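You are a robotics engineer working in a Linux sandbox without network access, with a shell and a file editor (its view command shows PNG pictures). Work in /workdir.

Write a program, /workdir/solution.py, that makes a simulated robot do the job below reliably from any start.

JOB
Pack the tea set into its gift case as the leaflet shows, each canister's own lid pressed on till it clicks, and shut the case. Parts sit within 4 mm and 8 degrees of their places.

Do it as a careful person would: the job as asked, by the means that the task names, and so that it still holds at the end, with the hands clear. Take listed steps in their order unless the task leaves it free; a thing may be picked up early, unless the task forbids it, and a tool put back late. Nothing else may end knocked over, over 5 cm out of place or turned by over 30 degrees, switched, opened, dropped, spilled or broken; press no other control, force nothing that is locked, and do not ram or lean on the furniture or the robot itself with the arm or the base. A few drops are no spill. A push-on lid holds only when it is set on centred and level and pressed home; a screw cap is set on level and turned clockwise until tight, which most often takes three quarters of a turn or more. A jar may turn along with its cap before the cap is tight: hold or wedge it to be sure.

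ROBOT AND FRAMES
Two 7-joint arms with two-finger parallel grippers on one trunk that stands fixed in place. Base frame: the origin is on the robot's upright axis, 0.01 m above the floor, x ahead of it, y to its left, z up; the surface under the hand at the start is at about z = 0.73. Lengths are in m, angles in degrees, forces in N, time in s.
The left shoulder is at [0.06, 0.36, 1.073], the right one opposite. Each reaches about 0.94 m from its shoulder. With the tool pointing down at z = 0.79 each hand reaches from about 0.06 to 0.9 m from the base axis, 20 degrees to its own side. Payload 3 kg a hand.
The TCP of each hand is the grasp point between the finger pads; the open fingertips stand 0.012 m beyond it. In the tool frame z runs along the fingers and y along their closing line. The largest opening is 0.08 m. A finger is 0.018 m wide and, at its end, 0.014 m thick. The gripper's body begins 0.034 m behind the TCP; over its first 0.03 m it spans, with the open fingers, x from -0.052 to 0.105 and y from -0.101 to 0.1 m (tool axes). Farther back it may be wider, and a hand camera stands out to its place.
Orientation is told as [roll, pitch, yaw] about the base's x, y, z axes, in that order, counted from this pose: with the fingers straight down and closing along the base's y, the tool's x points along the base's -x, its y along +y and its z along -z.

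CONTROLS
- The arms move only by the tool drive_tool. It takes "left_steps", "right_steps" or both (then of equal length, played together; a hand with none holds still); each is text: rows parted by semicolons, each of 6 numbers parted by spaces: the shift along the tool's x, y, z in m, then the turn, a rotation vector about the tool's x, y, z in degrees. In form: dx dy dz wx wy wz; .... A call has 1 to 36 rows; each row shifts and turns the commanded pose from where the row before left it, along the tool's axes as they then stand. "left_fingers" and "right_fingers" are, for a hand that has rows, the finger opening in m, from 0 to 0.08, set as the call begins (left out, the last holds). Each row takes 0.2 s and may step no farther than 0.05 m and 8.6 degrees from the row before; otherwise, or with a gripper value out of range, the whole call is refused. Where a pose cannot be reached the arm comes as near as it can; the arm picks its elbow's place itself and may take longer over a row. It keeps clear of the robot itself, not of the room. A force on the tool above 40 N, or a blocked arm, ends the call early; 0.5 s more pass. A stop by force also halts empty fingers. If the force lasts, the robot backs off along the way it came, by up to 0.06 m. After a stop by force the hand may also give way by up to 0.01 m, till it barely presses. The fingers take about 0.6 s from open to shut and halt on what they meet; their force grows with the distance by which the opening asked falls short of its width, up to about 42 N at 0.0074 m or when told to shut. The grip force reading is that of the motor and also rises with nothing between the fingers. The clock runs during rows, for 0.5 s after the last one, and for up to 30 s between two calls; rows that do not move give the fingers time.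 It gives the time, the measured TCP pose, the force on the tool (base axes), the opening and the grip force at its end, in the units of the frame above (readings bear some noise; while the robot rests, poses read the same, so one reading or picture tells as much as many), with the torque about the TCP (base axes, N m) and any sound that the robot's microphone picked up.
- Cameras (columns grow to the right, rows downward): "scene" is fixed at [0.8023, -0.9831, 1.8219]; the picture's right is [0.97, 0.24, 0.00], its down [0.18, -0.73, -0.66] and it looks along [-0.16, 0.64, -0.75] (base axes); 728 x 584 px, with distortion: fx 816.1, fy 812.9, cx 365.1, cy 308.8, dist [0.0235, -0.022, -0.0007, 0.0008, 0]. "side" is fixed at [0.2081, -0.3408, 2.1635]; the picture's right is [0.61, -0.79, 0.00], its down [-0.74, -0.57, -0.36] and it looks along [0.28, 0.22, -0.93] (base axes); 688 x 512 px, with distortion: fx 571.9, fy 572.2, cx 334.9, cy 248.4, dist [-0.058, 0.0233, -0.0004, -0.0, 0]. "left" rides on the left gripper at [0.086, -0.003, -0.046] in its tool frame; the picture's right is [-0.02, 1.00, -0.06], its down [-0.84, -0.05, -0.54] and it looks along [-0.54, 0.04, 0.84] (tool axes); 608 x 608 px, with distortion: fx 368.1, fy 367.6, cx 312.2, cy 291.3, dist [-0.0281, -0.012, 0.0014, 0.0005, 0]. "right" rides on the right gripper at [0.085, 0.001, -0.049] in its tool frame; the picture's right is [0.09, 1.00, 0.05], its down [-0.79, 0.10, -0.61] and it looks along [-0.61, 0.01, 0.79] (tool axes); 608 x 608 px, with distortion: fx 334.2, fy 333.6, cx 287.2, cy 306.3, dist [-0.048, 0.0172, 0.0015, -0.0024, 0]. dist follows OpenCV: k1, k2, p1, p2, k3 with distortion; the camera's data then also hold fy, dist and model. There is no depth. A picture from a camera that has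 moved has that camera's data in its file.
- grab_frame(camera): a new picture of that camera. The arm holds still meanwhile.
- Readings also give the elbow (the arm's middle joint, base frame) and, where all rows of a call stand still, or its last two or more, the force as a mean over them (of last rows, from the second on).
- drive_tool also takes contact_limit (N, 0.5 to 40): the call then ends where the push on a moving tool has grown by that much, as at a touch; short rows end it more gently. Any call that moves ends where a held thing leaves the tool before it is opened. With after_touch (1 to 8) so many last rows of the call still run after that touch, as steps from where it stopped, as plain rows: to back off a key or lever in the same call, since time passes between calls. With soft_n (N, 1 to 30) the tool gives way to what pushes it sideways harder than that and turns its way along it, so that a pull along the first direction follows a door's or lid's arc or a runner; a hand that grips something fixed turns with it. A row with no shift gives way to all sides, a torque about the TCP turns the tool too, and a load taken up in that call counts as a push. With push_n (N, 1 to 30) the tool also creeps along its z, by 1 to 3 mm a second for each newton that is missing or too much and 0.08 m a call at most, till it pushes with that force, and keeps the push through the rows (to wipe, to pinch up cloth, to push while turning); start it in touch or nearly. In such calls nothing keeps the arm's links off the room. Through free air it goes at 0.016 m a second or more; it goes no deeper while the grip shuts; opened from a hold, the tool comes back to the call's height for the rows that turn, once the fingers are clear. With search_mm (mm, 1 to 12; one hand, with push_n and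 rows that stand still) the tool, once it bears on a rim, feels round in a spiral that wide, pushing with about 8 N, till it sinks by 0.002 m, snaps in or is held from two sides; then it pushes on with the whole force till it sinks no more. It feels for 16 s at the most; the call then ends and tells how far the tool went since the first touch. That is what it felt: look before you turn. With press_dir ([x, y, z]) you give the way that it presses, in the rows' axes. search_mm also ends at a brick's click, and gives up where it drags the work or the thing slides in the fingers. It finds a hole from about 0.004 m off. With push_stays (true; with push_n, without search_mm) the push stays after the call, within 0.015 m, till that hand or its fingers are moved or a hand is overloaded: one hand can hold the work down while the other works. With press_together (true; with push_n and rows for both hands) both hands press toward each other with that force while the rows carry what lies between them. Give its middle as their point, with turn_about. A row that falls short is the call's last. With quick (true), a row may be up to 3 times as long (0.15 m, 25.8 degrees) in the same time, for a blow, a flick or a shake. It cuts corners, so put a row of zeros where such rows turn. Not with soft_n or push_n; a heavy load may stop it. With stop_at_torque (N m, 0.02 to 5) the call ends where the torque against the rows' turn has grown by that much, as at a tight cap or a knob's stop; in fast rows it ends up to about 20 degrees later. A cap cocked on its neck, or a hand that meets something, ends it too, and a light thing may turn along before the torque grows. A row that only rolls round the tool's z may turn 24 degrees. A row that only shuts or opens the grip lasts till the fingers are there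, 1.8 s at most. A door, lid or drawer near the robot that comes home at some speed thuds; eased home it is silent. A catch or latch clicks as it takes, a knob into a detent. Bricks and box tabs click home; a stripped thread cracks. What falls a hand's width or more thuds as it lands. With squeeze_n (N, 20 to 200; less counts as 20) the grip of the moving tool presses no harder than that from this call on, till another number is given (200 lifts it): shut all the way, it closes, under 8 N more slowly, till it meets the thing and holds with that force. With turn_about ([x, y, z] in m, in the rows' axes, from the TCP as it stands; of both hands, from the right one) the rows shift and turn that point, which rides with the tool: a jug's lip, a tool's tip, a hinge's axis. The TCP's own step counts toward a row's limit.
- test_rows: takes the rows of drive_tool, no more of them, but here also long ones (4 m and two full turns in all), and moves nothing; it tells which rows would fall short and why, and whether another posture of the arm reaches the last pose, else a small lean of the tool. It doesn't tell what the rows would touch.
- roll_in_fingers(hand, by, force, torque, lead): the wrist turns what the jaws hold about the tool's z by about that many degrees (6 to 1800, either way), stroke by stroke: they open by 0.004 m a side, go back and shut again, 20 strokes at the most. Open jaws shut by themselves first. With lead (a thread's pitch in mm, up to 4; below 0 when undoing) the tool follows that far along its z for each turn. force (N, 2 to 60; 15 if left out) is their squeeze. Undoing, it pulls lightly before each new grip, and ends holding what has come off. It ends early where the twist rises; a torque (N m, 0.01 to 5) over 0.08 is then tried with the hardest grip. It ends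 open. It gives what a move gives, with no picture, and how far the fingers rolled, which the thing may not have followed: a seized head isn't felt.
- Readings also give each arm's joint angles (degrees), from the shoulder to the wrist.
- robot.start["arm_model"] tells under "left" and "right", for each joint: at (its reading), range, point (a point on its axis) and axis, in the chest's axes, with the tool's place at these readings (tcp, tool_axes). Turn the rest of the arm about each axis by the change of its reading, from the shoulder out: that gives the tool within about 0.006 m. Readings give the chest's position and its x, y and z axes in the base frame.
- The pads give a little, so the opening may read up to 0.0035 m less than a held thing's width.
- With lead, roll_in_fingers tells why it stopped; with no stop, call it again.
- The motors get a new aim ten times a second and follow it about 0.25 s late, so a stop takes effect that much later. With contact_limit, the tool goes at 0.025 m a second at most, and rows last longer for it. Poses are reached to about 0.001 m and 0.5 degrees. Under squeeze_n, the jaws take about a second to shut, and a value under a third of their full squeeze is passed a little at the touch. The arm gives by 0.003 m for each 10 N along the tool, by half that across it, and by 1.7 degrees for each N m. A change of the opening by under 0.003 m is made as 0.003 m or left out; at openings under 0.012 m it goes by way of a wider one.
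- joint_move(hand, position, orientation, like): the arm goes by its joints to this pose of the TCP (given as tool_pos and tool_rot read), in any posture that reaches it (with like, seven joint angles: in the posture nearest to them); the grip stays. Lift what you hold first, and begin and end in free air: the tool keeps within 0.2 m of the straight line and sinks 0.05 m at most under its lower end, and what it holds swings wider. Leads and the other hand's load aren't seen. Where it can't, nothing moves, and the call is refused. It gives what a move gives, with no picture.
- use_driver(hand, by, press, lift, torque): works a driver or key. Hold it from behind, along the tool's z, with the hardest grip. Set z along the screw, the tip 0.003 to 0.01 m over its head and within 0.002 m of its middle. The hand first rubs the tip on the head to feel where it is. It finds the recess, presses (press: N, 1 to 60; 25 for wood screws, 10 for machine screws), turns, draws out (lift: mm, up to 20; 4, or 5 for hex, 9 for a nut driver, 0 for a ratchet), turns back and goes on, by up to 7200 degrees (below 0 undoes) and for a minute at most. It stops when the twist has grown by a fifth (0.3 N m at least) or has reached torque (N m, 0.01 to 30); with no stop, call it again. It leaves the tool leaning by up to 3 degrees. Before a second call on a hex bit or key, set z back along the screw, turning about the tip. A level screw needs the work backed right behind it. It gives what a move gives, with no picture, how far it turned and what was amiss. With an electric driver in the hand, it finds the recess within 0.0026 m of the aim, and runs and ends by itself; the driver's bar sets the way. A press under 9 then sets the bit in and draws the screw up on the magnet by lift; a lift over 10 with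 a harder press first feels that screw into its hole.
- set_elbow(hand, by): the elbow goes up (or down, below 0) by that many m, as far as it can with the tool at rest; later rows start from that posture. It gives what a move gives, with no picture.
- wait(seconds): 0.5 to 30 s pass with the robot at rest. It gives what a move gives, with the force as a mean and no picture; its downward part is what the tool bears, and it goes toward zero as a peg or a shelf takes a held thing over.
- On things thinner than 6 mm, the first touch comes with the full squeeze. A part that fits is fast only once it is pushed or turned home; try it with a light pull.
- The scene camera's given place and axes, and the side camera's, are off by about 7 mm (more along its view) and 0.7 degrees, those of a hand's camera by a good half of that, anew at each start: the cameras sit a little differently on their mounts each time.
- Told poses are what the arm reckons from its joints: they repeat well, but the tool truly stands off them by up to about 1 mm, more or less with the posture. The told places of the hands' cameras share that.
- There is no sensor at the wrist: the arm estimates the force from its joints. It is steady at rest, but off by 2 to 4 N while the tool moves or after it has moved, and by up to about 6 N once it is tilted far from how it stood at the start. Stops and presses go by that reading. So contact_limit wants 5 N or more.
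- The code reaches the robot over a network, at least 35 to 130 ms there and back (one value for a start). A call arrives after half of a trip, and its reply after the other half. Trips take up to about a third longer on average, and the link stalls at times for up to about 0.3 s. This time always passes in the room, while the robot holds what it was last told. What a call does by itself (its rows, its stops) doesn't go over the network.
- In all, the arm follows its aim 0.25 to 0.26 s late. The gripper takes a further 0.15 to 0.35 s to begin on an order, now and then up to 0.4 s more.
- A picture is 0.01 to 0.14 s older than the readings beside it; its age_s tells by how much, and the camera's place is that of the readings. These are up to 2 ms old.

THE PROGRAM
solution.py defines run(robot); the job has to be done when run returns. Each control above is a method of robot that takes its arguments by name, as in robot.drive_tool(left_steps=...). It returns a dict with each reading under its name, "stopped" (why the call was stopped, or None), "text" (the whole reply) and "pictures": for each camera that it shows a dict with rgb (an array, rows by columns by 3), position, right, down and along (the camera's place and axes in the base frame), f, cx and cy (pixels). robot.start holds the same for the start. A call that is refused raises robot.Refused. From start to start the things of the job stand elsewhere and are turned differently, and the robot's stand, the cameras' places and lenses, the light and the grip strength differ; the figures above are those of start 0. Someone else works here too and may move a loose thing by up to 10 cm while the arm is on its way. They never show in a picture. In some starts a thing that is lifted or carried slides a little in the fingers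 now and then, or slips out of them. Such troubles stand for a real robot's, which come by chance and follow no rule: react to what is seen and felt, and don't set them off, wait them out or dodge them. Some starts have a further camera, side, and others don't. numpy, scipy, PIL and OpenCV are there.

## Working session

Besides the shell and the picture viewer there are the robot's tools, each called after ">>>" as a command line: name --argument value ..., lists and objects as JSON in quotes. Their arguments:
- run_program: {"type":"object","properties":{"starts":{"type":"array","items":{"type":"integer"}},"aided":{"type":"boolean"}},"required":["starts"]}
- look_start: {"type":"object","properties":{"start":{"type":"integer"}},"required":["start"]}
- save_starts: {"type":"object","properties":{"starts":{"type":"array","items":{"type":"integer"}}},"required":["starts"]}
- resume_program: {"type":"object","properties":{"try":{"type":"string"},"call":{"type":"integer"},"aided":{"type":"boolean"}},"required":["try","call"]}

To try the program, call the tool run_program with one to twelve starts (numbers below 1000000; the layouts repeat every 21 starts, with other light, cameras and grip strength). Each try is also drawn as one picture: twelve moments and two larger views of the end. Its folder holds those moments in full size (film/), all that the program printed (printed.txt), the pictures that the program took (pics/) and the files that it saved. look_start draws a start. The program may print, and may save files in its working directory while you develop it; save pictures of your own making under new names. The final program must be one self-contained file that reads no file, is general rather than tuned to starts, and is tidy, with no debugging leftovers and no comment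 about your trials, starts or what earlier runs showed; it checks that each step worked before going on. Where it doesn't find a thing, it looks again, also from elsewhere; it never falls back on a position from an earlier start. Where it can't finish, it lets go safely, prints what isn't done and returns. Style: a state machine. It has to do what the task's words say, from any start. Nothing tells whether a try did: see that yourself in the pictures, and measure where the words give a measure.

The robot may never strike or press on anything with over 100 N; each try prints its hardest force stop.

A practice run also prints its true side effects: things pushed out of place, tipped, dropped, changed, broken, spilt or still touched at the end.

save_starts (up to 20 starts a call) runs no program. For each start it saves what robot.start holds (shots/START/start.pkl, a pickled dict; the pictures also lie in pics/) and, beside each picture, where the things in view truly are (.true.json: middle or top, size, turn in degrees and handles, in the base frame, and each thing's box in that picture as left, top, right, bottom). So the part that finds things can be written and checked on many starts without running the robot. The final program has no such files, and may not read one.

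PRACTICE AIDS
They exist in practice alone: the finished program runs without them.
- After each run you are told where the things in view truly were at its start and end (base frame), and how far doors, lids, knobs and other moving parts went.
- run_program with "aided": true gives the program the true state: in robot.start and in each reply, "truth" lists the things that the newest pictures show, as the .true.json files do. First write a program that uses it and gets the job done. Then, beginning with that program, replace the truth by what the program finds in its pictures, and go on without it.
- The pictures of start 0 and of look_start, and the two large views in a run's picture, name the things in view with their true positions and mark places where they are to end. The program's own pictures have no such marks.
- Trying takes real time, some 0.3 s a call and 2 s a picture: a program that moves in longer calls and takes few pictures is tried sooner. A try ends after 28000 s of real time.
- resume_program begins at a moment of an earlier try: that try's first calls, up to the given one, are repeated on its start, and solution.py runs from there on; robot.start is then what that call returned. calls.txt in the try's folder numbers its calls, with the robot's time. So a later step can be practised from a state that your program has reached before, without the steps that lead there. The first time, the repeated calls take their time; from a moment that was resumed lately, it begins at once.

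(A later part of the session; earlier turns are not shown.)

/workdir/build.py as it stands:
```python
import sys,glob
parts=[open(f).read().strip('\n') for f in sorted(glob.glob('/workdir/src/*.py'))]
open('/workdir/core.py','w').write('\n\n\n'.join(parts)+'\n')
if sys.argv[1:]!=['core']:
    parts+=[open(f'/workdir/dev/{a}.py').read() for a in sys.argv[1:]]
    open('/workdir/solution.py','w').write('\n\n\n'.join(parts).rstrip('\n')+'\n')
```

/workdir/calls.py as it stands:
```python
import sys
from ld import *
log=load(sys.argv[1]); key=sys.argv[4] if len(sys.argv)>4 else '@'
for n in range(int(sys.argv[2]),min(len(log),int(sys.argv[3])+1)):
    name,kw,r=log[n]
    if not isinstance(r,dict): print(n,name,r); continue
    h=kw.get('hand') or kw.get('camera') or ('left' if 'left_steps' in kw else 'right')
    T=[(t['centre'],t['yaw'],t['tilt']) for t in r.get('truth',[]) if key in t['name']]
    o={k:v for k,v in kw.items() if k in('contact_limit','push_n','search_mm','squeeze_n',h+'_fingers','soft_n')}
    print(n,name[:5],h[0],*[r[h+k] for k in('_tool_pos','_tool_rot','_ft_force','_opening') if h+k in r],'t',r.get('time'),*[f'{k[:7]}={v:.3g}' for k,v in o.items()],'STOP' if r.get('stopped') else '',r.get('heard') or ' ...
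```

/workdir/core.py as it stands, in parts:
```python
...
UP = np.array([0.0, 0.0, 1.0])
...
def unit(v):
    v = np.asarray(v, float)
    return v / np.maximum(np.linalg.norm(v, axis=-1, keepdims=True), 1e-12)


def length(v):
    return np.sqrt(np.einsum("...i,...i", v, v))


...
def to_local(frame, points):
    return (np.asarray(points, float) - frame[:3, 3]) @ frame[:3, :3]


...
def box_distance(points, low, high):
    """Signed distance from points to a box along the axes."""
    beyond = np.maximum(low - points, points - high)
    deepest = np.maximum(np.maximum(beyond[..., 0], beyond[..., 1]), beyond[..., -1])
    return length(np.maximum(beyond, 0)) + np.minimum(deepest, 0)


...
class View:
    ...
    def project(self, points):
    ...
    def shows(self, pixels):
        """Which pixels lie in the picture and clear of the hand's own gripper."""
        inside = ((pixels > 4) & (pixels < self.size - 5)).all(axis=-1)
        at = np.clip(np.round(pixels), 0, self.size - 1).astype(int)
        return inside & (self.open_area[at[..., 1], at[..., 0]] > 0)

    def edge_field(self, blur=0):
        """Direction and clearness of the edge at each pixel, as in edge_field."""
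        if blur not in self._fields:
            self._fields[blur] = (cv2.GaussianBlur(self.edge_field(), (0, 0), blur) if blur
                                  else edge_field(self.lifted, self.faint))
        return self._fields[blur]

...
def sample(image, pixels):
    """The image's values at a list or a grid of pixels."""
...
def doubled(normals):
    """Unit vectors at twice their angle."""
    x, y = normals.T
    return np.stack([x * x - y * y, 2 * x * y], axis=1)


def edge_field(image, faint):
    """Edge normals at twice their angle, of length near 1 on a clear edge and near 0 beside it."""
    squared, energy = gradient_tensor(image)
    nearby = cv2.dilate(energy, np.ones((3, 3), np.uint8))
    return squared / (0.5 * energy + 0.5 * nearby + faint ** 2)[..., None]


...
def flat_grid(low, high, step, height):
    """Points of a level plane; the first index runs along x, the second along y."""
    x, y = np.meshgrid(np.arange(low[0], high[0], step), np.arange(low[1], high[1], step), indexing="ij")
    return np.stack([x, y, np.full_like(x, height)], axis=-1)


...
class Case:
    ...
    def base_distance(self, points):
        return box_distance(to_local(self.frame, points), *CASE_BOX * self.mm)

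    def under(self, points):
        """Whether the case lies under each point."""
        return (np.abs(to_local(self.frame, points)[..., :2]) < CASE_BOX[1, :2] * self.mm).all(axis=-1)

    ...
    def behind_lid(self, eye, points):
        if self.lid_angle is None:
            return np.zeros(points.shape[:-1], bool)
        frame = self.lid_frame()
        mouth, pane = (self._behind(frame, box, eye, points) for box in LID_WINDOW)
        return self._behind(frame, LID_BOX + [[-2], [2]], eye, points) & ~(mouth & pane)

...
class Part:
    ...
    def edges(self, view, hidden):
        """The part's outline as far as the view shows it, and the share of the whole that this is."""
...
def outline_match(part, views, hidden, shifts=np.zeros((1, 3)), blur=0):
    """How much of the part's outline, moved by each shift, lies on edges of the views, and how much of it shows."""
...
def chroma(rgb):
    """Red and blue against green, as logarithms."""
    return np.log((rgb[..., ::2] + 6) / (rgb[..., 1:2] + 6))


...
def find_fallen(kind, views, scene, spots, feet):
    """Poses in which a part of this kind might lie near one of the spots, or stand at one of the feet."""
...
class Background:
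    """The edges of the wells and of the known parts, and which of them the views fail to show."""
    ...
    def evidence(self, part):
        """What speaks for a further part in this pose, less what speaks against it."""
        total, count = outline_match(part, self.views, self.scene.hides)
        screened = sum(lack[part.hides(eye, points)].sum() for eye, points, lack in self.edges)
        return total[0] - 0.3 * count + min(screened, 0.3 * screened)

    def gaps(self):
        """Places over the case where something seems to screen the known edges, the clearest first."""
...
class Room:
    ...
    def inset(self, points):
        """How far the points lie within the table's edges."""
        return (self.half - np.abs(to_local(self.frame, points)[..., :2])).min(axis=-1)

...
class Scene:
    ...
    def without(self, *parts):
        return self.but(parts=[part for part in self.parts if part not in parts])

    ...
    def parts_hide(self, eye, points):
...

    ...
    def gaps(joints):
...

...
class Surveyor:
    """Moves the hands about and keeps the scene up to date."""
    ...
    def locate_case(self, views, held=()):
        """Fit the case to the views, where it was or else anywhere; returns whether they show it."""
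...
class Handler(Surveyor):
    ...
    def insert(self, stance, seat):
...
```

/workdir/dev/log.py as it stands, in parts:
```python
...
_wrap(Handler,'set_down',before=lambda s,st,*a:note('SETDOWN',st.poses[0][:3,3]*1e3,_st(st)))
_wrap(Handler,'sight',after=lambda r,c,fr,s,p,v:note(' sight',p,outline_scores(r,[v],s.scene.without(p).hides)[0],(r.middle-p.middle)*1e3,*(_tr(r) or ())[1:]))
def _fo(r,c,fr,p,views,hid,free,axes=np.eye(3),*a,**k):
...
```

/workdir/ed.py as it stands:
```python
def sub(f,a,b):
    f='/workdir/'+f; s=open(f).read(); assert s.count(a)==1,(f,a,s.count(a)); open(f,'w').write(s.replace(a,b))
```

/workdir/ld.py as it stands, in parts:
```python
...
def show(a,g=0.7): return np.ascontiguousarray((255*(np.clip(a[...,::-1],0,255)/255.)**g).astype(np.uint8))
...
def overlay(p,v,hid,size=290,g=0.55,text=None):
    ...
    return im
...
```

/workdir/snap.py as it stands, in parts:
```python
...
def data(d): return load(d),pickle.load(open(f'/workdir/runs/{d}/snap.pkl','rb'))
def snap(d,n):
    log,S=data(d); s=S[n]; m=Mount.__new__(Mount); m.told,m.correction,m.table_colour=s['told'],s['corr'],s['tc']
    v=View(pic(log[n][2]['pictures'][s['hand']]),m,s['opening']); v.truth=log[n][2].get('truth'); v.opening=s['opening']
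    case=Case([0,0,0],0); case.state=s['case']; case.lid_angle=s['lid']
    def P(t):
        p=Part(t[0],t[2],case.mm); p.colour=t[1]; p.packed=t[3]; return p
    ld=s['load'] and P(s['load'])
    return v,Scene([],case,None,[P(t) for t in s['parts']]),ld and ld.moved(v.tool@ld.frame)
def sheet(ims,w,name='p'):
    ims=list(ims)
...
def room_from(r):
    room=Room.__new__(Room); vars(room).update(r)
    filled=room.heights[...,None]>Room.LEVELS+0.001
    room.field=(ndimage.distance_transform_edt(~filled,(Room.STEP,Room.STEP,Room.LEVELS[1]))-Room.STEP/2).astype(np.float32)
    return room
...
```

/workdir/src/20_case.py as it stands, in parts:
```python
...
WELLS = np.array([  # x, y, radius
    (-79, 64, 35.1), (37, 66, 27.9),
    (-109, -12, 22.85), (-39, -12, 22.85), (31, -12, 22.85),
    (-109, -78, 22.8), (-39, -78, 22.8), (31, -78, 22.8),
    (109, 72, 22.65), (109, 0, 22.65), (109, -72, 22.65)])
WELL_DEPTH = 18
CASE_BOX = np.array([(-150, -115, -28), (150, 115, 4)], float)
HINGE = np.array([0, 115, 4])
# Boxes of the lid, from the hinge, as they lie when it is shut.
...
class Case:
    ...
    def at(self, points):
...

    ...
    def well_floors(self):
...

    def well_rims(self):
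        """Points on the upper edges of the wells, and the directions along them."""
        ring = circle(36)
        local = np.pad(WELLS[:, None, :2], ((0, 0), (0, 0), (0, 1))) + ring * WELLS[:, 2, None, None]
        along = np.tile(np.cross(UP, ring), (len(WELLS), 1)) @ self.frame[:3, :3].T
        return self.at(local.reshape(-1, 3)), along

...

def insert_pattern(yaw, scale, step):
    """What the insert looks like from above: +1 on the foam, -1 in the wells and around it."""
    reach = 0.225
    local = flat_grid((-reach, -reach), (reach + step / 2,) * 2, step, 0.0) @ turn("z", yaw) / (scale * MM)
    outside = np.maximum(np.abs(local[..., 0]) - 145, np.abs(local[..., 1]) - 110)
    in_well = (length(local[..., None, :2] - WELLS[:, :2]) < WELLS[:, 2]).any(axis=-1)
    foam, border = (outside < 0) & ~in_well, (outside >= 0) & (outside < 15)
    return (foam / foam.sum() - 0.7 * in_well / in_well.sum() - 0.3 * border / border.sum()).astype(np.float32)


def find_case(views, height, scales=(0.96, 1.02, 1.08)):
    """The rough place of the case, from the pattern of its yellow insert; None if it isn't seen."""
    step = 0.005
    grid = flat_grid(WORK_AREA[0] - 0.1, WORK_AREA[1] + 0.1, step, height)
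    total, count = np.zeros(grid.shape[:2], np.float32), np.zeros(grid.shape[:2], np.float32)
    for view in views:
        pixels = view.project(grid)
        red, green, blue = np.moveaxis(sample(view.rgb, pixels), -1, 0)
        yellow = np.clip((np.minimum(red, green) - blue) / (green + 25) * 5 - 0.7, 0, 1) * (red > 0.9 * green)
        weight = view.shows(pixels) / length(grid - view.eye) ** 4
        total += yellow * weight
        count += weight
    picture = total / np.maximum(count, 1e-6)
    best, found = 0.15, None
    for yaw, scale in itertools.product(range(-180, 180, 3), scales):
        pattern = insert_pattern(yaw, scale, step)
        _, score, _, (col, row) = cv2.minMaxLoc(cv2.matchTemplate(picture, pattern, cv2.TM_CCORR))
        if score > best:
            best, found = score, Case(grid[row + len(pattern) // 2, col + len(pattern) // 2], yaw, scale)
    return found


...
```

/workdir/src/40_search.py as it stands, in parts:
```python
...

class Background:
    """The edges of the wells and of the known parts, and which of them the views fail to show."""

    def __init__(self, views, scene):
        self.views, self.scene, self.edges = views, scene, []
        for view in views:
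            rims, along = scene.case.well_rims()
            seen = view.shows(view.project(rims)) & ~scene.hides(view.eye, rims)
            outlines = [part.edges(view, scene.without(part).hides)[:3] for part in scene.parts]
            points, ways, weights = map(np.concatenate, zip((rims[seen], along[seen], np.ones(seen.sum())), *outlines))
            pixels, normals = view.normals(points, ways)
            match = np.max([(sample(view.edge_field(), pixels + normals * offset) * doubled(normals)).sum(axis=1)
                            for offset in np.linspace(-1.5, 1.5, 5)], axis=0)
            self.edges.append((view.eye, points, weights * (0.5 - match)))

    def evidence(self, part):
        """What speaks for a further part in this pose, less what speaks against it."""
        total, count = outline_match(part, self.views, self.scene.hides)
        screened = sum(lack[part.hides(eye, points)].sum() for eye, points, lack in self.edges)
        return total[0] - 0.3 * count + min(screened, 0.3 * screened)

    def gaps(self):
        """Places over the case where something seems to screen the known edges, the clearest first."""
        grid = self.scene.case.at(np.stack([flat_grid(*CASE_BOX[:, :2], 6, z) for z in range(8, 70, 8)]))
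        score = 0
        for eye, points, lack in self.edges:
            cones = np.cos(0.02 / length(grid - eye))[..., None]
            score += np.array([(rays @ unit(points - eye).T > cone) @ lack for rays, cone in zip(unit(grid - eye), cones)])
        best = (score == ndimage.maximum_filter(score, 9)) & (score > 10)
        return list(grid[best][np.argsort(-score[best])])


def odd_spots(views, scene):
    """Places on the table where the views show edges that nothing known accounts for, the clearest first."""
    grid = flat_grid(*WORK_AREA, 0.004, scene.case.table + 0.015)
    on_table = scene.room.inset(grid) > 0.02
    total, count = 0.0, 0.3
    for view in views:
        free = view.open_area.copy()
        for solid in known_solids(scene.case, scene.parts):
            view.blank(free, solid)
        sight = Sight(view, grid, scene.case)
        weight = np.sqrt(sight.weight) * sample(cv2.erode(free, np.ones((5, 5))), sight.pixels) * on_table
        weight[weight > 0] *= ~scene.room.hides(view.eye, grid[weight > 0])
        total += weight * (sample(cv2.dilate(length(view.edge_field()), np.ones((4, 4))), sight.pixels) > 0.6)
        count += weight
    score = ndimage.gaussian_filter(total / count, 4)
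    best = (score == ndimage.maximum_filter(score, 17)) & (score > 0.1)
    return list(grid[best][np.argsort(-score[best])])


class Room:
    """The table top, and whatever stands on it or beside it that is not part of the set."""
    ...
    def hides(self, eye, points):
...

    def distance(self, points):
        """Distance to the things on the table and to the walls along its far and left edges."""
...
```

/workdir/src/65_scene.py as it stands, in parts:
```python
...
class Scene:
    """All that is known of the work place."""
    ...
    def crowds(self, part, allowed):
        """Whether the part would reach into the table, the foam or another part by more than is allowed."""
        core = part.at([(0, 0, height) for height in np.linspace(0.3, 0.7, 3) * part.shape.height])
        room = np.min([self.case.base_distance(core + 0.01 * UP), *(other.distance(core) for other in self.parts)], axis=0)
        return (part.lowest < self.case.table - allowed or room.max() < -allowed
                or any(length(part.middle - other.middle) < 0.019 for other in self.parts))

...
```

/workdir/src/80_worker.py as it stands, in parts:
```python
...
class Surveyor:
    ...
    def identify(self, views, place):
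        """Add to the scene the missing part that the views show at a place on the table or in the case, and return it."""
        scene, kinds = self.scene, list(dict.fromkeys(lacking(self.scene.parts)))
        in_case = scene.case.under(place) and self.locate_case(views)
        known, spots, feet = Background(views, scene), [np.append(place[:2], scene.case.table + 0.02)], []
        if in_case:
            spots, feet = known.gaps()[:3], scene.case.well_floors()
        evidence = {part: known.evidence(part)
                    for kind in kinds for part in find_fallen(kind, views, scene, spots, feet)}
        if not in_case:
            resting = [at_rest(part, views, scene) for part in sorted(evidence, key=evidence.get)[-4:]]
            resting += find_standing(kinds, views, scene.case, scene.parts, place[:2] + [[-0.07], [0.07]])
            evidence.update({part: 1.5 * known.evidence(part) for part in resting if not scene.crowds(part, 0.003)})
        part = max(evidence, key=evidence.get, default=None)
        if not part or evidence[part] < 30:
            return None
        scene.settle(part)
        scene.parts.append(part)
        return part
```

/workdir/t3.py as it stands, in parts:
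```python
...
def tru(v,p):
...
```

>>> run_program --starts '[55,57,56,58]' --aided true

```text
start 55: the program ran to its end; ended at 465 s after 242 calls; force stops 0; side effects: set strainer is still touched; picture: runs/023_start55/film.png
truly, at the start (base frame, m): wooden gift case middle [0.615, 0.007, 0.751], turned -61.0 degrees; small clay teapot middle [0.387, 0.225, 0.759], turned 95.0 degrees; small clay lid middle [0.88, -0.063, 0.748], turned -80.0 degrees; green serving beaker middle [0.588, 0.235, 0.762], turned -28.0 degrees; tea strainer middle [0.378, 0.084, 0.749], turned 37.0 degrees; white tasting cup middle [0.794, 0.219, 0.756], turned -39.0 degrees; white tasting cup middle [0.804, -0.243, 0.756], turned -77.0 degrees; white tasting cup middle [0.881, 0.04, 0.756], turned -78.0 degrees; green tasting cup middle [0.562, -0.261, 0.756], turned -77.0 degrees; green tasting cup middle [0.478, 0.335, 0.756], turned -165.0 degrees; green tasting cup middle [0.694, 0.274, 0.756], turned 56.0 degrees; red tea canister middle [0.41, 0.459, 0.764], turned -13.0 degrees; black tea canister middle [0.667, 0.33, 0.764], turned 46.0 degrees; blue tea canister middle [0.409, -0.22, 0.764], turned -9.0 degrees; red canister lid middle [0.74, 0.462, 0.743], turned -109.0 degrees; black canister lid middle [0.35, -0.224, 0.743], turned -114.0 degrees
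truly, at the end (base frame, m): wooden gift case middle [0.576, -0.113, 0.751], turned -151.0 degrees; small clay teapot middle [0.677, -0.131, 0.769], turned -149.0 degrees; small clay lid middle [0.88, -0.063, 0.748], turned -80.0 degrees; green serving beaker middle [0.575, -0.189, 0.772], turned -179.0 degrees; tea strainer middle [0.575, -0.19, 0.879], turned -54.0 degrees; white tasting cup middle [0.794, 0.219, 0.756], turned -39.0 degrees; white tasting cup middle [0.3, 0.15, 0.756], turned -7.0 degrees; white tasting cup middle [0.881, 0.04, 0.756], turned -78.0 degrees; green tasting cup middle [0.419, -0.48, 0.756], turned -106.0 degrees; green tasting cup middle [0.478, 0.335, 0.756], turned -165.0 degrees; green tasting cup middle [0.694, 0.274, 0.756], turned 56.0 degrees; red tea canister middle [0.41, 0.459, 0.764], turned -13.0 degrees; black tea canister middle [0.667, 0.33, 0.764], turned 46.0 degrees; blue tea canister middle [0.409, -0.22, 0.764], turned -9.0 degrees; red canister lid middle [0.74, 0.462, 0.743], turned -109.0 degrees; black canister lid middle [0.35, -0.224, 0.743], turned -114.0 degrees

start 57: the program ran to its end; ended at 540 s after 275 calls; force stops 0; side effects: set strainer is still touched; picture: runs/023_start57/film.png
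truly, at the start (base frame, m): wooden gift case middle [0.627, 0.009, 0.762], turned -109.0 degrees; small clay teapot middle [0.388, 0.203, 0.769], turned 102.0 degrees; small clay lid middle [0.507, 0.492, 0.758], turned -169.0 degrees; green serving beaker middle [0.539, -0.186, 0.773], turned 178.0 degrees; tea strainer middle [0.752, -0.354, 0.759], turned 133.0 degrees; white tasting cup middle [0.747, 0.317, 0.766], turned -89.0 degrees; white tasting cup middle [0.445, 0.349, 0.766], turned 168.0 degrees; white tasting cup middle [0.743, 0.212, 0.766], turned 126.0 degrees; green tasting cup middle [0.894, -0.041, 0.766], turned 34.0 degrees; green tasting cup middle [0.821, 0.165, 0.766], turned -95.0 degrees; green tasting cup middle [0.547, -0.317, 0.766], turned -151.0 degrees; red tea canister middle [0.66, -0.248, 0.775], turned -32.0 degrees; black tea canister middle [0.73, 0.434, 0.775], turned -29.0 degrees; blue tea canister middle [0.664, 0.221, 0.775], turned -56.0 degrees; red canister lid middle [0.819, -0.151, 0.754], turned -124.0 degrees; black canister lid middle [0.401, -0.221, 0.754], turned 138.0 degrees
truly, at the end (base frame, m): wooden gift case middle [0.467, 0.088, 0.762], turned -109.0 degrees; small clay teapot middle [0.553, 0.143, 0.779], turned -108.0 degrees; small clay lid middle [0.507, 0.492, 0.758], turned -169.0 degrees; green serving beaker middle [0.518, 0.031, 0.783], turned 119.0 degrees; tea strainer middle [0.518, 0.031, 0.891], turned 164.0 degrees; white tasting cup middle [0.747, 0.317, 0.766], turned -89.0 degrees; white tasting cup middle [0.445, 0.349, 0.766], turned 168.0 degrees; white tasting cup middle [0.645, 0.36, 0.766], turned 136.0 degrees; green tasting cup middle [0.894, -0.041, 0.766], turned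 34.0 degrees; green tasting cup middle [0.614, 0.465, 0.766], turned -148.0 degrees; green tasting cup middle [0.547, -0.317, 0.766], turned -151.0 degrees; red tea canister middle [0.66, -0.248, 0.775], turned -32.0 degrees; black tea canister middle [0.73, 0.434, 0.775], turned -29.0 degrees; blue tea canister middle [0.664, 0.221, 0.775], turned -56.0 degrees; red canister lid middle [0.819, -0.151, 0.754], turned -124.0 degrees; black canister lid middle [0.401, -0.221, 0.754], turned 138.0 degrees

start 56: the program ran to its end; ended at 1522 s after 727 calls; force stops 0; side effects: none; picture: runs/023_start56/film.png
truly, at the start (base frame, m): wooden gift case middle [0.582, 0.046, 0.756], turned -83.0 degrees; small clay teapot middle [0.437, 0.298, 0.764], turned 11.0 degrees; small clay lid middle [0.868, -0.042, 0.753], turned 39.0 degrees; green serving beaker middle [0.766, -0.148, 0.767], turned -42.0 degrees; tea strainer middle [0.873, -0.181, 0.754], turned -55.0 degrees; white tasting cup middle [0.467, -0.365, 0.761], turned -137.0 degrees; white tasting cup middle [0.751, -0.286, 0.761], turned 157.0 degrees; white tasting cup middle [0.435, 0.4, 0.761], turned 62.0 degrees; green tasting cup middle [0.702, -0.323, 0.761], turned 70.0 degrees; green tasting cup middle [0.751, 0.313, 0.761], turned 71.0 degrees; green tasting cup middle [0.678, 0.28, 0.761], turned -161.0 degrees; red tea canister middle [0.684, -0.194, 0.769], turned -74.0 degrees; black tea canister middle [0.665, 0.342, 0.769], turned -169.0 degrees; blue tea canister middle [0.388, 0.043, 0.769], turned 4.0 degrees; red canister lid middle [0.393, -0.055, 0.749], turned -54.0 degrees; black canister lid middle [0.588, -0.204, 0.749], turned 141.0 degrees
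truly, at the end (base frame, m): wooden gift case middle [0.464, 0.084, 0.756], turned -24.0 degrees; small clay teapot middle [0.45, -0.211, 0.764], turned -39.0 degrees; small clay lid middle [0.868, -0.042, 0.753], turned 39.0 degrees; green serving beaker middle [0.448, 0.12, 0.794], turned -20.0 degrees; tea strainer middle [0.873, -0.181, 0.754], turned -55.0 degrees; white tasting cup middle [0.467, -0.365, 0.761], turned -137.0 degrees; white tasting cup middle [0.751, -0.286, 0.761], turned 157.0 degrees; white tasting cup middle [0.435, 0.4, 0.761], turned 62.0 degrees; green tasting cup middle [0.702, -0.323, 0.761], turned 70.0 degrees; green tasting cup middle [0.678, 0.28, 0.761], turned -161.0 degrees; red tea canister middle [0.684, -0.194, 0.769], turned -74.0 degrees; black tea canister middle [0.665, 0.342, 0.769], turned -169.0 degrees; blue tea canister middle [0.315, -0.136, 0.769], turned -17.0 degrees; red canister lid middle [0.393, -0.055, 0.749], turned -54.0 degrees; black canister lid middle [0.588, -0.204, 0.749], turned 141.0 degrees; blue canister lid middle [0.605, 0.281, 0.749], turned 86.0 degrees
Not done: no hand can get at the beaker. Not packed: beaker, teapot, strainer, clay lid, white cup, white cup, white cup, green cup, green cup, green cup, red canister, black canister, blue canister, red lid, black lid, blue lid. The case is not shut.

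start 58: the program ran to its end; ended at 1270 s after 561 calls; force stops 0; side effects: none; picture: runs/023_start58/film.png
truly, at the start (base frame, m): wooden gift case middle [0.641, 0.038, 0.758], turned -94.0 degrees; small clay teapot middle [0.381, 0.205, 0.765], turned 125.0 degrees; small clay lid middle [0.439, 0.351, 0.754], turned 37.0 degrees; green serving beaker middle [0.746, -0.272, 0.769], turned 10.0 degrees; tea strainer middle [0.852, 0.082, 0.755], turned -72.0 degrees; white tasting cup middle [0.477, -0.061, 0.762], turned -30.0 degrees; white tasting cup middle [0.764, 0.247, 0.762], turned 129.0 degrees; white tasting cup middle [0.757, 0.388, 0.762], turned 116.0 degrees; green tasting cup middle [0.524, -0.375, 0.762], turned 3.0 degrees; green tasting cup middle [0.708, 0.289, 0.762], turned 110.0 degrees; green tasting cup middle [0.621, 0.302, 0.762], turned 177.0 degrees; red tea canister middle [0.51, 0.425, 0.771], turned 113.0 degrees; black tea canister middle [0.52, -0.25, 0.771], turned -19.0 degrees; blue tea canister middle [0.527, -0.193, 0.771], turned 72.0 degrees; red canister lid middle [0.773, -0.359, 0.75], turned 31.0 degrees; black canister lid middle [0.874, -0.105, 0.75], turned 166.0 degrees
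truly, at the end (base frame, m): wooden gift case middle [0.6, 0.037, 0.758], turned -5.0 degrees; small clay teapot middle [0.5, 0.027, 0.793], turned -4.0 degrees; small clay lid middle [0.439, 0.351, 0.754], turned 37.0 degrees; green serving beaker middle [0.642, 0.098, 0.778], turned 75.0 degrees; tea strainer middle [0.852, 0.082, 0.755], turned -72.0 degrees; white tasting cup middle [0.419, -0.21, 0.762], turned -60.0 degrees; white tasting cup middle [0.764, 0.247, 0.762], turned 129.0 degrees; white tasting cup middle [0.757, 0.388, 0.762], turned 116.0 degrees; green tasting cup middle [0.524, -0.375, 0.762], turned 3.0 degrees; green tasting cup middle [0.708, 0.289, 0.762], turned 110.0 degrees; green tasting cup middle [0.621, 0.302, 0.762], turned 177.0 degrees; red tea canister middle [0.51, 0.425, 0.771], turned 113.0 degrees; black tea canister middle [0.52, -0.25, 0.771], turned -19.0 degrees; blue tea canister middle [0.527, -0.193, 0.771], turned 72.0 degrees; red canister lid middle [0.773, -0.359, 0.75], turned 31.0 degrees; black canister lid middle [0.874, -0.105, 0.75], turned 166.0 degrees
Not done: axis -1 is out of bounds for array of dimension 0. Not packed: teapot, strainer, clay lid, white cup, white cup, white cup, green cup, green cup, green cup, red canister, black canister, blue canister, red lid, black lid, blue lid. The case is not shut.
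```

```bash
cd /workdir && for s in 55 57; do grep -A8 CRASH runs/023_start$s/out.txt | tail -6 | cut -c1-200; done; grep -m1 -A14 EXC runs/023_start58/out.txt | tail -12| cut -c1-200;  for s in 55 56 57 58; do echo -- $s; grep -E 'FORCED|TROUBLE|FALLEN' runs/023_start$s/out.txt | sed 's/  */ /g' | cut -c1-170 | head -12; done
```

```text
    r=f(*a,**k)
  File "solution.py", line 2233, in insert
    target = self.line_up(hand, seat)
  File "solution.py", line 2223, in line_up
    seat.below.part.frame = self.sight(seat.below.part, view, [part]).frame
                            ~~~~~~~~~~^^^^^^^^^^^^^^^^^^^^^^^^^^^^^^^
    r=f(*a,**k)
  File "solution.py", line 2233, in insert
    target = self.line_up(hand, seat)
  File "solution.py", line 2223, in line_up
    seat.below.part.frame = self.sight(seat.below.part, view, [part]).frame
                            ~~~~~~~~~~^^^^^^^^^^^^^^^^^^^^^^^^^^^^^^^
                                    ~~~~~~~~~~~~~~~~~~~~~~~~^^^^^^^^^^^^^^^^^^^^^^^
    axis = normalize_axis_index(axis, input.ndim)
    raise AxisError(msg)
numpy.exceptions.AxisError: axis -1 is out of bounds for array of dimension 0

190 == recover t=393 cpu=101
190 == look_again t=393 cpu=101
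216  case [-0.4 -0.  -0.5] 0.07
227  fit at_rest teapot 0.29 [ 0.2 -0.1  0.3] [0.  0.  1.9]
227  fit at_rest teapot 0.19 [-0.   0.1  0. ] [-0.   0.  -0.3]
-- 55
138 FORCED table beaker [587.3 235.4 903.6]
139 TROUBLE the beaker is not in the fingers
174 FALLEN ['beaker'] 4 [454. 250. 749.7] beaker [466.9 258.4 760.9] tilt 89.0 ev 77.26 green serving beaker [ 1.1 -1.4 1.1] 90
-- 56
95 FORCED case beaker [628.9 93.5 918.1]
96 TROUBLE the beaker is not in the fingers
129 FALLEN ['beaker'] 1 [822. 126. 755.7] None
141 FALLEN ['beaker'] 4 [614.6 -13.1 768. ] None
141 FALLEN ['beaker'] 0 [574. 230. 755.7] None
141 FALLEN ['beaker'] 0 [746. 146. 755.7] None
153 FALLEN ['beaker'] 4 [434.3 298.6 740.7] None
166 FALLEN ['beaker'] 4 [ 875.3 -180.3 740.7] None
177 FALLEN ['beaker'] 4 [ 467.5 -367.5 740.7] None
187 FALLEN ['beaker'] 4 [ 702.5 -322.5 740.7] None
199 FALLEN ['beaker'] 4 [757.5 315. 740.7] None
199 FALLEN ['beaker'] 0 [670. 182. 755.7] None
-- 57
75 TROUBLE the teapot is not in the fingers
115 FALLEN ['teapot'] 4 [382. 214. 759.6] teapot [384.3 202.4 768.3] tilt 0.0 ev 130.01 small clay teapot [ 0.7 -0.4 0.7] 0
-- 58
140 FORCED case teapot [499.6 27.1 886. ]
141 TROUBLE the teapot is not in the fingers
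181 FALLEN ['teapot'] 4 [474. 242. 757.6] None
190 FALLEN ['teapot'] 4 [598.6 18. 770. ] None
227 FALLEN ['teapot'] 4 [474. 238. 757.6] None
236 FALLEN ['teapot'] 4 [599.5 18. 770. ] None
273 FALLEN ['teapot'] 4 [474. 242. 757.5] None
283 FALLEN ['teapot'] 4 [599.5 18.2 769.8] None
320 FALLEN ['teapot'] 4 [478. 242. 757.6] None
329 FALLEN ['teapot'] 4 [599.6 18.1 770. ] None
366 FALLEN ['teapot'] 4 [478. 242. 757.5] None
375 FALLEN ['teapot'] 4 [599.6 18.1 769.9] None
```

```bash
cd /workdir && tail -3 runs/023_start55/out.txt | cut -c1-200; cat pic.py; python3 calls.py 023_start56 141 141 beaker; python3 calls.py 023_start58 190 190 teapot;  grep -E 'FORCED|TROUBLE|FALLEN.*tilt' runs/023_start56/out.txt | sed 's/  */ /g' | cut -c1-170 | head; cat > t8.py <<'E'
from snap import *
I=[]
for run,n in (('023_start56',141),('023_start58',190)):
    log,S=data(run); ns=[m for m in S if m<=n and S[m]['fr']=='look_at'][-4:]
    I+=[cv2.resize(show(snap(run,m)[0].rgb)[::-1,::-1],(300,300),interpolation=cv2.INTER_AREA) for m in ns]
sheet(I,4)
E
python3 t8.py
```

```text
              ~~~~~^^^^^^^^^^^^^^^^^^^^^^^^^^^^^^^^^^^^^^^^^^^^^
TypeError: <lambda>() takes 6 positional arguments but 7 were given

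import sys
from ld import *
log=load(sys.argv[1]); ims=[]
for n in map(int,sys.argv[2:]):
    name,kw,r=log[n]; im=show(pic(r['pictures'][kw['camera']])['rgb']); cv2.putText(im,str(n),(3,16),0,.6,(255,255,255),1); ims.append(im)
w=min(len(ims),2 if len(ims)<5 else 3)
while len(ims)%w: ims.append(ims[0]*0)
im=np.vstack([np.hstack(ims[i:i+w]) for i in range(0,len(ims),w)])
if w==3: im=cv2.resize(im,None,fx=.75,fy=.75,interpolation=cv2.INTER_AREA)
for f in glob.glob('view/*'): os.remove(f)
cv2.imwrite('view/p.png',im)
141 grab_ r t None   ([0.608, 0.043, 0.794], -20.0, 91)
190 grab_ l t None   ([0.5, 0.027, 0.793], -4.0, 0)
95 FORCED case beaker [628.9 93.5 918.1]
96 TROUBLE the beaker is not in the fingers
233 FALLEN ['beaker'] 4 [1026. -214. 755.7] beaker [ 995.1 -233. 776. ] tilt 56.37 ev 4.37 green serving beaker [-387.1 276. 18. ] 91
233 TROUBLE no hand can get at the beaker
266 FALLEN ['beaker'] 1 [822. 126. 755.7] beaker [803. 161.2 774.7] tilt 63.7 ev 39.71 green serving beaker [-195. -118.2 19.3] 91
323 TROUBLE the right hand did not get to its grip: stopped in row 12 (right hand): the force on the tool changed by as much as was asked; the commanded pose now lies on 
362 FALLEN ['beaker', 'cup'] 4 [618. 438. 755.6] cup [614.8 434.6 760.2] tilt 0.0 ev 112.28 green tasting cup [ 0.2 -0.6 0.8] 0
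378 FALLEN ['beaker'] 1 [822. 126. 755.7] beaker [803.5 162.1 774.7] tilt 63.7 ev 35.06 green serving beaker [-194.5 -118.1 19.3] 91
413 TROUBLE the beaker is not where it was
465 FALLEN ['beaker'] 4 [1022. -210. 755.7] beaker [ 996.6 -233.5 781. ] tilt 55.1 ev 36.1 green serving beaker [-548.6 353.5 13. ] 91
```

View /workdir/view/p.png

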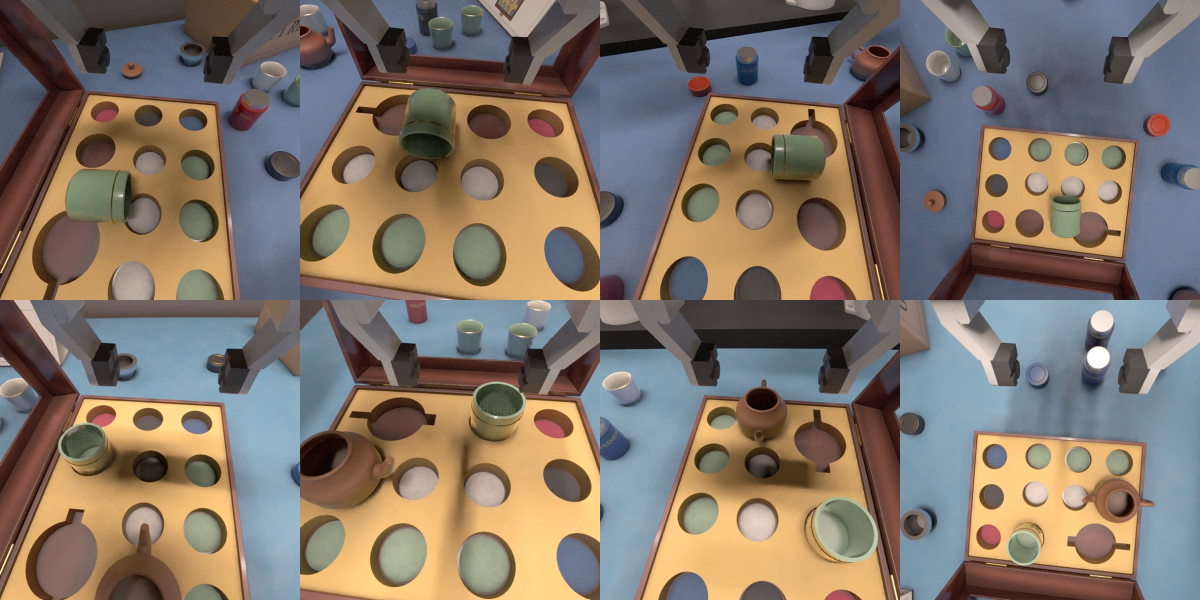

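```bash
cd /workdir
sed -i 's/after=lambda r,c,fr,s,p,v:note/after=lambda r,c,fr,s,p,v,*a:note/' dev/log.py && python3 - <<'E'
from ed import sub
sub('src/20_case.py','''        red, green, blue = np.moveaxis(sample(view.rgb, pixels), -1, 0)
        yellow = np.clip((np.minimum(red, green) - blue) / (green + 25) * 5 - 0.7, 0, 1) * (red > 0.9 * green)
        weight = view.shows(pixels) / length(grid - view.eye) ** 4
        total += yellow * weight
''','''        weight = view.shows(pixels) / length(grid - view.eye) ** 4
        total += foam_likeness(view, pixels) * weight
''')
sub('src/20_case.py','''def insert_pattern(''','''def foam_likeness(view, pixels):
    """From 0 to 1, how much the pixels look like the yellow foam of the insert."""
    red, green, blue = np.moveaxis(sample(view.rgb, pixels), -1, 0)
    return np.clip((np.minimum(red, green) - blue) / (green + 25) * 5 - 0.7, 0, 1) * (red > 0.9 * green)


def insert_pattern(''')
E
python3 build.py core; cat > t8.py <<'E'
from t3 import *
I=[]
for run,n,k in (('023_start56',141,'beaker'),('023_start58',190,'teapot')):
    log,S=data(run); ns=[m for m in S if m<=n and S[m]['fr']=='look_at'][-4:]
    V=[snap(run,m)[0] for m in ns]; s=snap(run,ns[-1])[1]; W=Surveyor.__new__(Surveyor); W.scene=s; print(W.locate_case(V)); B=Background(V,s)
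    t=[t for t in V[-1].truth if k in t['name']][0]; L=lambda x:to_local(s.case.frame,x)/s.case.mm
    print('true',L(t['centre']),'gaps',[L(g) for g in B.gaps()])
    P=find_fallen(k,V,s,[np.array(t['centre'])],[]); p=max(P,key=B.evidence); print(p.tilt,B.evidence(p),tru(V[-1],p))
for run,n in (('023_start56',141),('023_start58',190),('022_start53',492),('022_start51',440),('020_start44',420),('022_start54',380)):
    log,S=data(run); m=[m for m in S if m<=n and S[m]['fr']=='look_at'][-2]; v=snap(run,m)[0]; c=snap(run,m)[1].case
    g=v.project(c.at(flat_grid((-150,-115),(150,115),1.5,0))); rgb=sample(v.rgb,g); ch=chroma(rgb); f=foam_likeness(v,g); ref=np.median(ch[f>.5],axis=0); d=ch-ref
    I.append(np.vstack([show(rgb)]+[np.dstack([(np.clip(x,0,1)*255).astype(np.uint8)]*3) for x in (f,.5+d[...,0],.5+d[...,1])]).transpose(1,0,2))
sheet(I,1)
E
python3 t8.py
```

```text
True
true [-29.1  30.3  26.6] gaps []
92.4015303889195 94.36638595581056 ('green serving beaker', array([-0. ,  0.4, -1. ]), 91)
True
true [-102.3  -19.2   23.6] gaps []
1.2670822944503197 126.68340179443362 ('small clay teapot', array([-1.1, -1. , -0.1]), 0)
```

View /workdir/view/p.png

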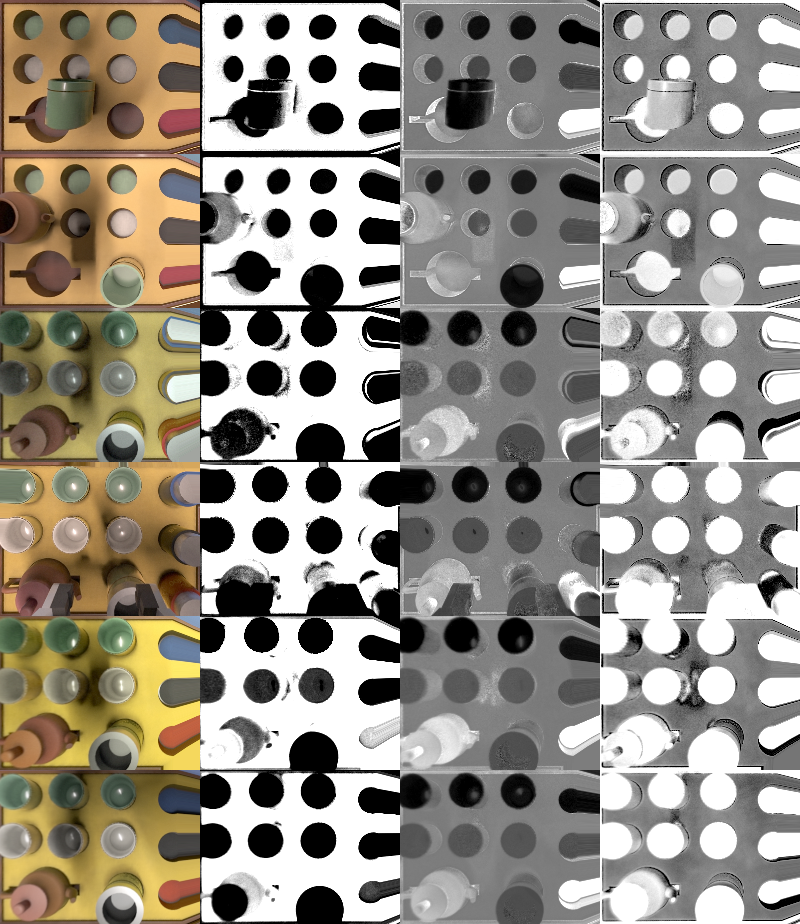

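```bash
cd /workdir && python3 - <<'E'
from ed import sub
sub('src/20_case.py','''        weight = view.shows(pixels) / length(grid - view.eye) ** 4
        total += foam_likeness(view, pixels) * weight
''','''        red, green, blue = np.moveaxis(sample(view.rgb, pixels), -1, 0)
        yellow = np.clip((np.minimum(red, green) - blue) / (green + 25) * 5 - 0.7, 0, 1) * (red > 0.9 * green)
        weight = view.shows(pixels) / length(grid - view.eye) ** 4
        total += yellow * weight
''')
s=open('src/20_case.py').read(); a=s.index('def foam_likeness'); b=s.index('def insert_pattern'); open('src/20_case.py','w').write(s[:a]+s[b:])
sub('src/20_case.py','''    def well_rims(self):''','''    def foam(self):
        """Points on the top face of the insert, clear of the wells and of the slots for spout and handle."""
        grid = flat_grid((-140, -105), (141, 106), 5, 0.0).reshape(-1, 3)
        to_wells = (cdist(grid[:, :2], WELLS[:, :2]) - WELLS[:, 2]).min(axis=1)
        return self.at(grid[np.minimum(to_wells, box_distance(grid[:, :2], *SLOTS)) > 2])

    def well_rims(self):''')
sub('src/20_case.py','''WELL_DEPTH = 18
''','''WELL_DEPTH = 18
SLOTS = np.array([(-137, 55), (-31, 73)])
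''')
s=open('src/40_search.py').read(); a=s.index('class Background'); b=s.index('def odd_spots')
open('src/40_search.py','w').write(s[:a]+'''class Background:
    """The foam and the edges of the wells and of the known parts, and what of this the views fail to show."""

    def __init__(self, views, scene):
        self.views, self.scene = views, scene
        self.marks = [(view.eye, *map(np.concatenate, zip(self._edges(view), self._foam(view)))) for view in views]

    def _shows(self, view, points):
        return view.shows(view.project(points)) & ~self.scene.hides(view.eye, points)

    def _edges(self, view):
        rims, along = self.scene.case.well_rims()
        seen = self._shows(view, rims)
        outlines = [part.edges(view, self.scene.without(part).hides)[:3] for part in self.scene.parts]
        points, ways, weights = map(np.concatenate, zip((rims[seen], along[seen], np.ones(seen.sum())), *outlines))
        pixels, normals = view.normals(points, ways)
        match = np.max([(sample(view.edge_field(), pixels + normals * offset) * doubled(normals)).sum(axis=1)
                        for offset in np.linspace(-1.5, 1.5, 5)], axis=0)
        return points, weights * (0.5 - match)

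    def _foam(self, view):
        points = self.scene.case.foam()
        points = points[self._shows(view, points)]
        colours = chroma(sample(view.rgb, view.project(points)))
        typical = np.median(colours, axis=0) if len(points) else 0
        return points, np.minimum(length(colours - typical) / 0.3, 1) - 0.5

    def evidence(self, part):
        """What speaks for a further part in this pose, less what speaks against it."""
        total, count = outline_match(part, self.views, self.scene.hides)
        screened = sum(lack[part.hides(eye, points)].sum() for eye, points, lack in self.marks)
        return total[0] - 0.3 * count + min(screened, 0.3 * screened)

    def gaps(self):
        """Places over the case where something seems to screen what is known, the clearest first."""
        grid = self.scene.case.at(np.stack([flat_grid(*CASE_BOX[:, :2], 6, z) for z in range(8, 70, 8)]))
        score = 0
        for eye, points, lack in self.marks:
            layers = zip(unit(grid - eye), np.cos(0.02 / length(grid - eye))[..., None])
            score += np.array([(rays @ unit(points - eye).T > cone) @ lack for rays, cone in layers])
        best = (score == ndimage.maximum_filter(score, 9)) & (score > 10)
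        self.score = score
        return list(grid[best][np.argsort(-score[best])])


'''+s[b:])
E
python3 build.py core; cat > t8.py <<'E'
from t3 import *
def test(run,n,kinds,drop=None):
    log,S=data(run); ns=[m for m in S if m<=n and S[m]['fr']=='look_at'][-4:]
    V=[snap(run,m)[0] for m in ns]; s=snap(run,ns[-1])[1]; W=Surveyor.__new__(Surveyor); W.scene=s; W.locate_case(V)
    if drop: s=s.without([p for p in s.parts if p.packed and p.kind==drop[0]][drop[1]])
    B=Background(V,s); G=B.gaps()[:3]
    grid=s.case.at(np.stack([flat_grid(*CASE_BOX[:, :2], 6, z) for z in range(8, 70, 8)])); G=G or [grid.reshape(-1,3)[B.score.argmax()]]
    out=[]
    for k in kinds:
        P=find_fallen(k,V,s,G,s.case.well_floors()); p=max(P,key=B.evidence,default=None)
        if p: out+=['|',k,round(p.tilt),round(B.evidence(p)),*(tru(V[-1],p)[1:] if len(kinds)==1 else ())]
    print(run,n,drop,'gap %.0f'%B.score.max(),len(G),*out,flush=True)
if sys.argv[1]=='a':
    test('023_start56',141,['beaker']); test('023_start58',190,['teapot'])
    for d in (('cup',1),('cup',4),('strainer',0),('clay lid',0),('canister',1)): test('022_start53',492,[d[0]],d)
    test('022_start51',440,['cup'],('cup',1))
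else:
    for r,n in (('022_start53',492),('022_start51',440),('020_start44',420),('022_start54',380),('022_start50',199)): test(r,n,['cup','lid','clay lid'])
E
python3 t8.py a > f1.txt & python3 t8.py b; wait; cat f1.txt
```

```text
022_start53 492 None gap 5 1 | cup 150 -31 | lid 30 5 | clay lid 128 -10
022_start51 440 None gap 15 3 | cup 64 1 | lid 116 16 | clay lid 153 -6
020_start44 420 None gap 2 1 | cup 160 -19 | lid 29 17 | clay lid 5 44
022_start54 380 None gap 4 1 | cup 146 12 | lid 138 42 | clay lid 79 17
022_start50 199 None gap 3 1 | cup 65 -7 | lid 48 29 | clay lid 7 0
023_start56 141 None gap 0 1 | beaker 57 -23 [ 40.1 -42.5  -9.2] 91
023_start58 190 None gap 1 1 | teapot 63 -15 [-51.8  24.5 -39.2] 0
022_start53 492 ('cup', 1) gap 6 1 | cup 8 46 [0.2 3.2 0.5] 0
022_start53 492 ('cup', 4) gap 5 1 | cup 4 72 [-0.4 -0.6 -1. ] 0
022_start53 492 ('strainer', 0) gap 18 1 | strainer 0 191 [ 0.1  1.2 -0.2] 0
022_start53 492 ('clay lid', 0) gap 83 1 | clay lid 0 79 [-0.6  0.4  0.3] 0
022_start53 492 ('canister', 1) gap 5 1 | canister 1 85 [ 0.5  0.6 -0.3] 0
022_start51 440 ('cup', 1) gap 15 3 | cup 5 59 [ 0.9 -0.5  2. ] 0
```

```bash
cd /workdir && python3 - <<'E'
from ed import sub
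sub('src/40_search.py','''        return view.shows(view.project(points)) & ~self.scene.hides(view.eye, points)
''','''        hidden = self.scene.case.behind_lid(view.eye, points) | self.scene.parts_hide(view.eye, points)
        return view.shows(view.project(points)) & ~hidden
''')
E
python3 build.py core; python3 t8.py a > f1.txt & python3 t8.py b; wait; cat f1.txt
```

```text
022_start53 492 None gap 2 1 | cup 101 -3 | lid 20 4 | clay lid 74 -5
022_start51 440 None gap 15 2 | cup 64 -33 | lid 116 10 | clay lid 144 -16
020_start44 420 None gap 2 1 | cup 160 -26 | lid 29 17 | clay lid 5 46
022_start54 380 None gap 2 1 | cup 146 -13 | lid 138 19 | clay lid 50 6
022_start50 199 None gap 3 1 | cup 141 -21 | lid 0 0 | clay lid 7 0
023_start56 141 None gap 160 1 | beaker 92 180 [-0.   0.4 -1.3] 91
023_start58 190 None gap 70 1 | teapot 1 168 [-1.1 -0.9 -0.1] 0
022_start53 492 ('cup', 1) gap 44 1 | cup 8 63 [0.2 3.2 0.5] 0
022_start53 492 ('cup', 4) gap 44 1 | cup 4 87 [-0.4 -0.6 -1. ] 0
022_start53 492 ('strainer', 0) gap 22 1 | strainer 0 196 [ 0.1  1.2 -0.2] 0
022_start53 492 ('clay lid', 0) gap 78 1 | clay lid 0 81 [-0.6  0.4  0.3] 0
022_start53 492 ('canister', 1) gap 53 1 | canister 2 103 [ 0.2  0.5 -0.2] 0
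022_start51 440 ('cup', 1) gap 50 3 | cup 4 80 [ 0.6 -0.9  1.8] 0
```

```bash
cd /workdir && python3 - <<'E'
from ed import sub
sub('src/40_search.py',"        self.score = score\n","")
sub('src/80_worker.py','''        in_case = scene.case.under(place) and self.locate_case(views)
''','''        if len(views) < 2:
            return None
        in_case = scene.case.under(place) and self.locate_case(views)
''')
sub('src/80_worker.py',"evidence[part] < 30","evidence[part] < 40")
sub('src/65_scene.py','''        """Whether the part would reach into the table, the foam or another part by more than is allowed."""
        core = part.at([(0, 0, height) for height in np.linspace(0.3, 0.7, 3) * part.shape.height])
        room = np.min([self.case.base_distance(core + 0.01 * UP), *(other.distance(core) for other in self.parts)], axis=0)
        return (part.lowest < self.case.table - allowed or room.max() < -allowed
''','''        """Whether the part would reach into the table, the foam or another thing by more than is allowed."""
        core = part.at([(0, 0, height) for height in np.linspace(0.3, 0.7, 3) * part.shape.height])
        gaps = [self.case.base_distance(core + 0.01 * UP), *(other.distance(core) for other in self.parts),
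                self.room.distance(core * (1, 1, 0) + UP * (self.case.table + 0.08))]
        return (part.lowest < self.case.table - allowed or np.min(gaps, axis=0).max() < -allowed
''')
sub('snap.py',"Scene([],case,None,","Scene([],case,Lazy(s.get('room')),")
sub('snap.py',"def snap(d,n):","""class Lazy:
    def __init__(s,r): s._r=r
    def __getattr__(s,k):
        if isinstance(s._r,dict): s._r=room_from(s._r)
        return getattr(s._r,k)
def snap(d,n):""")
sub('snap.py',"-Room.STEP/2)","-.8*Room.STEP)")
E
python3 build.py log drop rec; python3 t3.py 023_56:141,233,465 023_58:181,190
```

```text
023_start56 141 beaker 92 green serving beaker [-0.   0.4 -1.3] 91 | free [(92, 180)] rest [] 11s
023_start56 233 beaker 56 tea strainer [-122.1   52.   -22. ] 0 | free [(56, 72)] rest [(89, -58)] 7s
023_start56 465 None | free [(55, 36)] rest [(89, -66)] 7s
023_start58 181 None | free [(75, -53)] rest [(0, -114)] 19s
023_start58 190 teapot 1 small clay teapot [-1.1 -0.9 -0.1] 0 | free [(1, 168)] rest [] 25s
```

```bash
cd /workdir && cat > t8.py <<'E'
from t3 import *
run,n='023_start56',233
log,S=data(run); ns=[m for m in S if m<=n and S[m]['fr']=='look_at'][-4:]
V=[snap(run,m)[0] for m in ns]; s=snap(run,ns[-1])[1]
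P=find_fallen('beaker',V,s,[np.array([1.026,-.214,.76])],[]); B=Background(V,s); p=max(P,key=B.evidence); print(p.tilt,(p.lowest-s.case.table)*1e3,B.evidence(p),outline_match(p,V,s.hides),s.room.distance(p.middle)*1e3,s.room.inset(p.middle))
sheet([overlay(p,v,s.hides,200,.8) for v in V]+[cv2.resize(show(v.rgb)[::-1,::-1],(200,200),interpolation=cv2.INTER_AREA) for v in V],4)
E
python3 t8.py
```

```text
56.3779431879093 2.9662254042926994 72.05153282165529 (array([218.]), np.float64(486.4)) 4.000000189989805 0.06854230909835263
```

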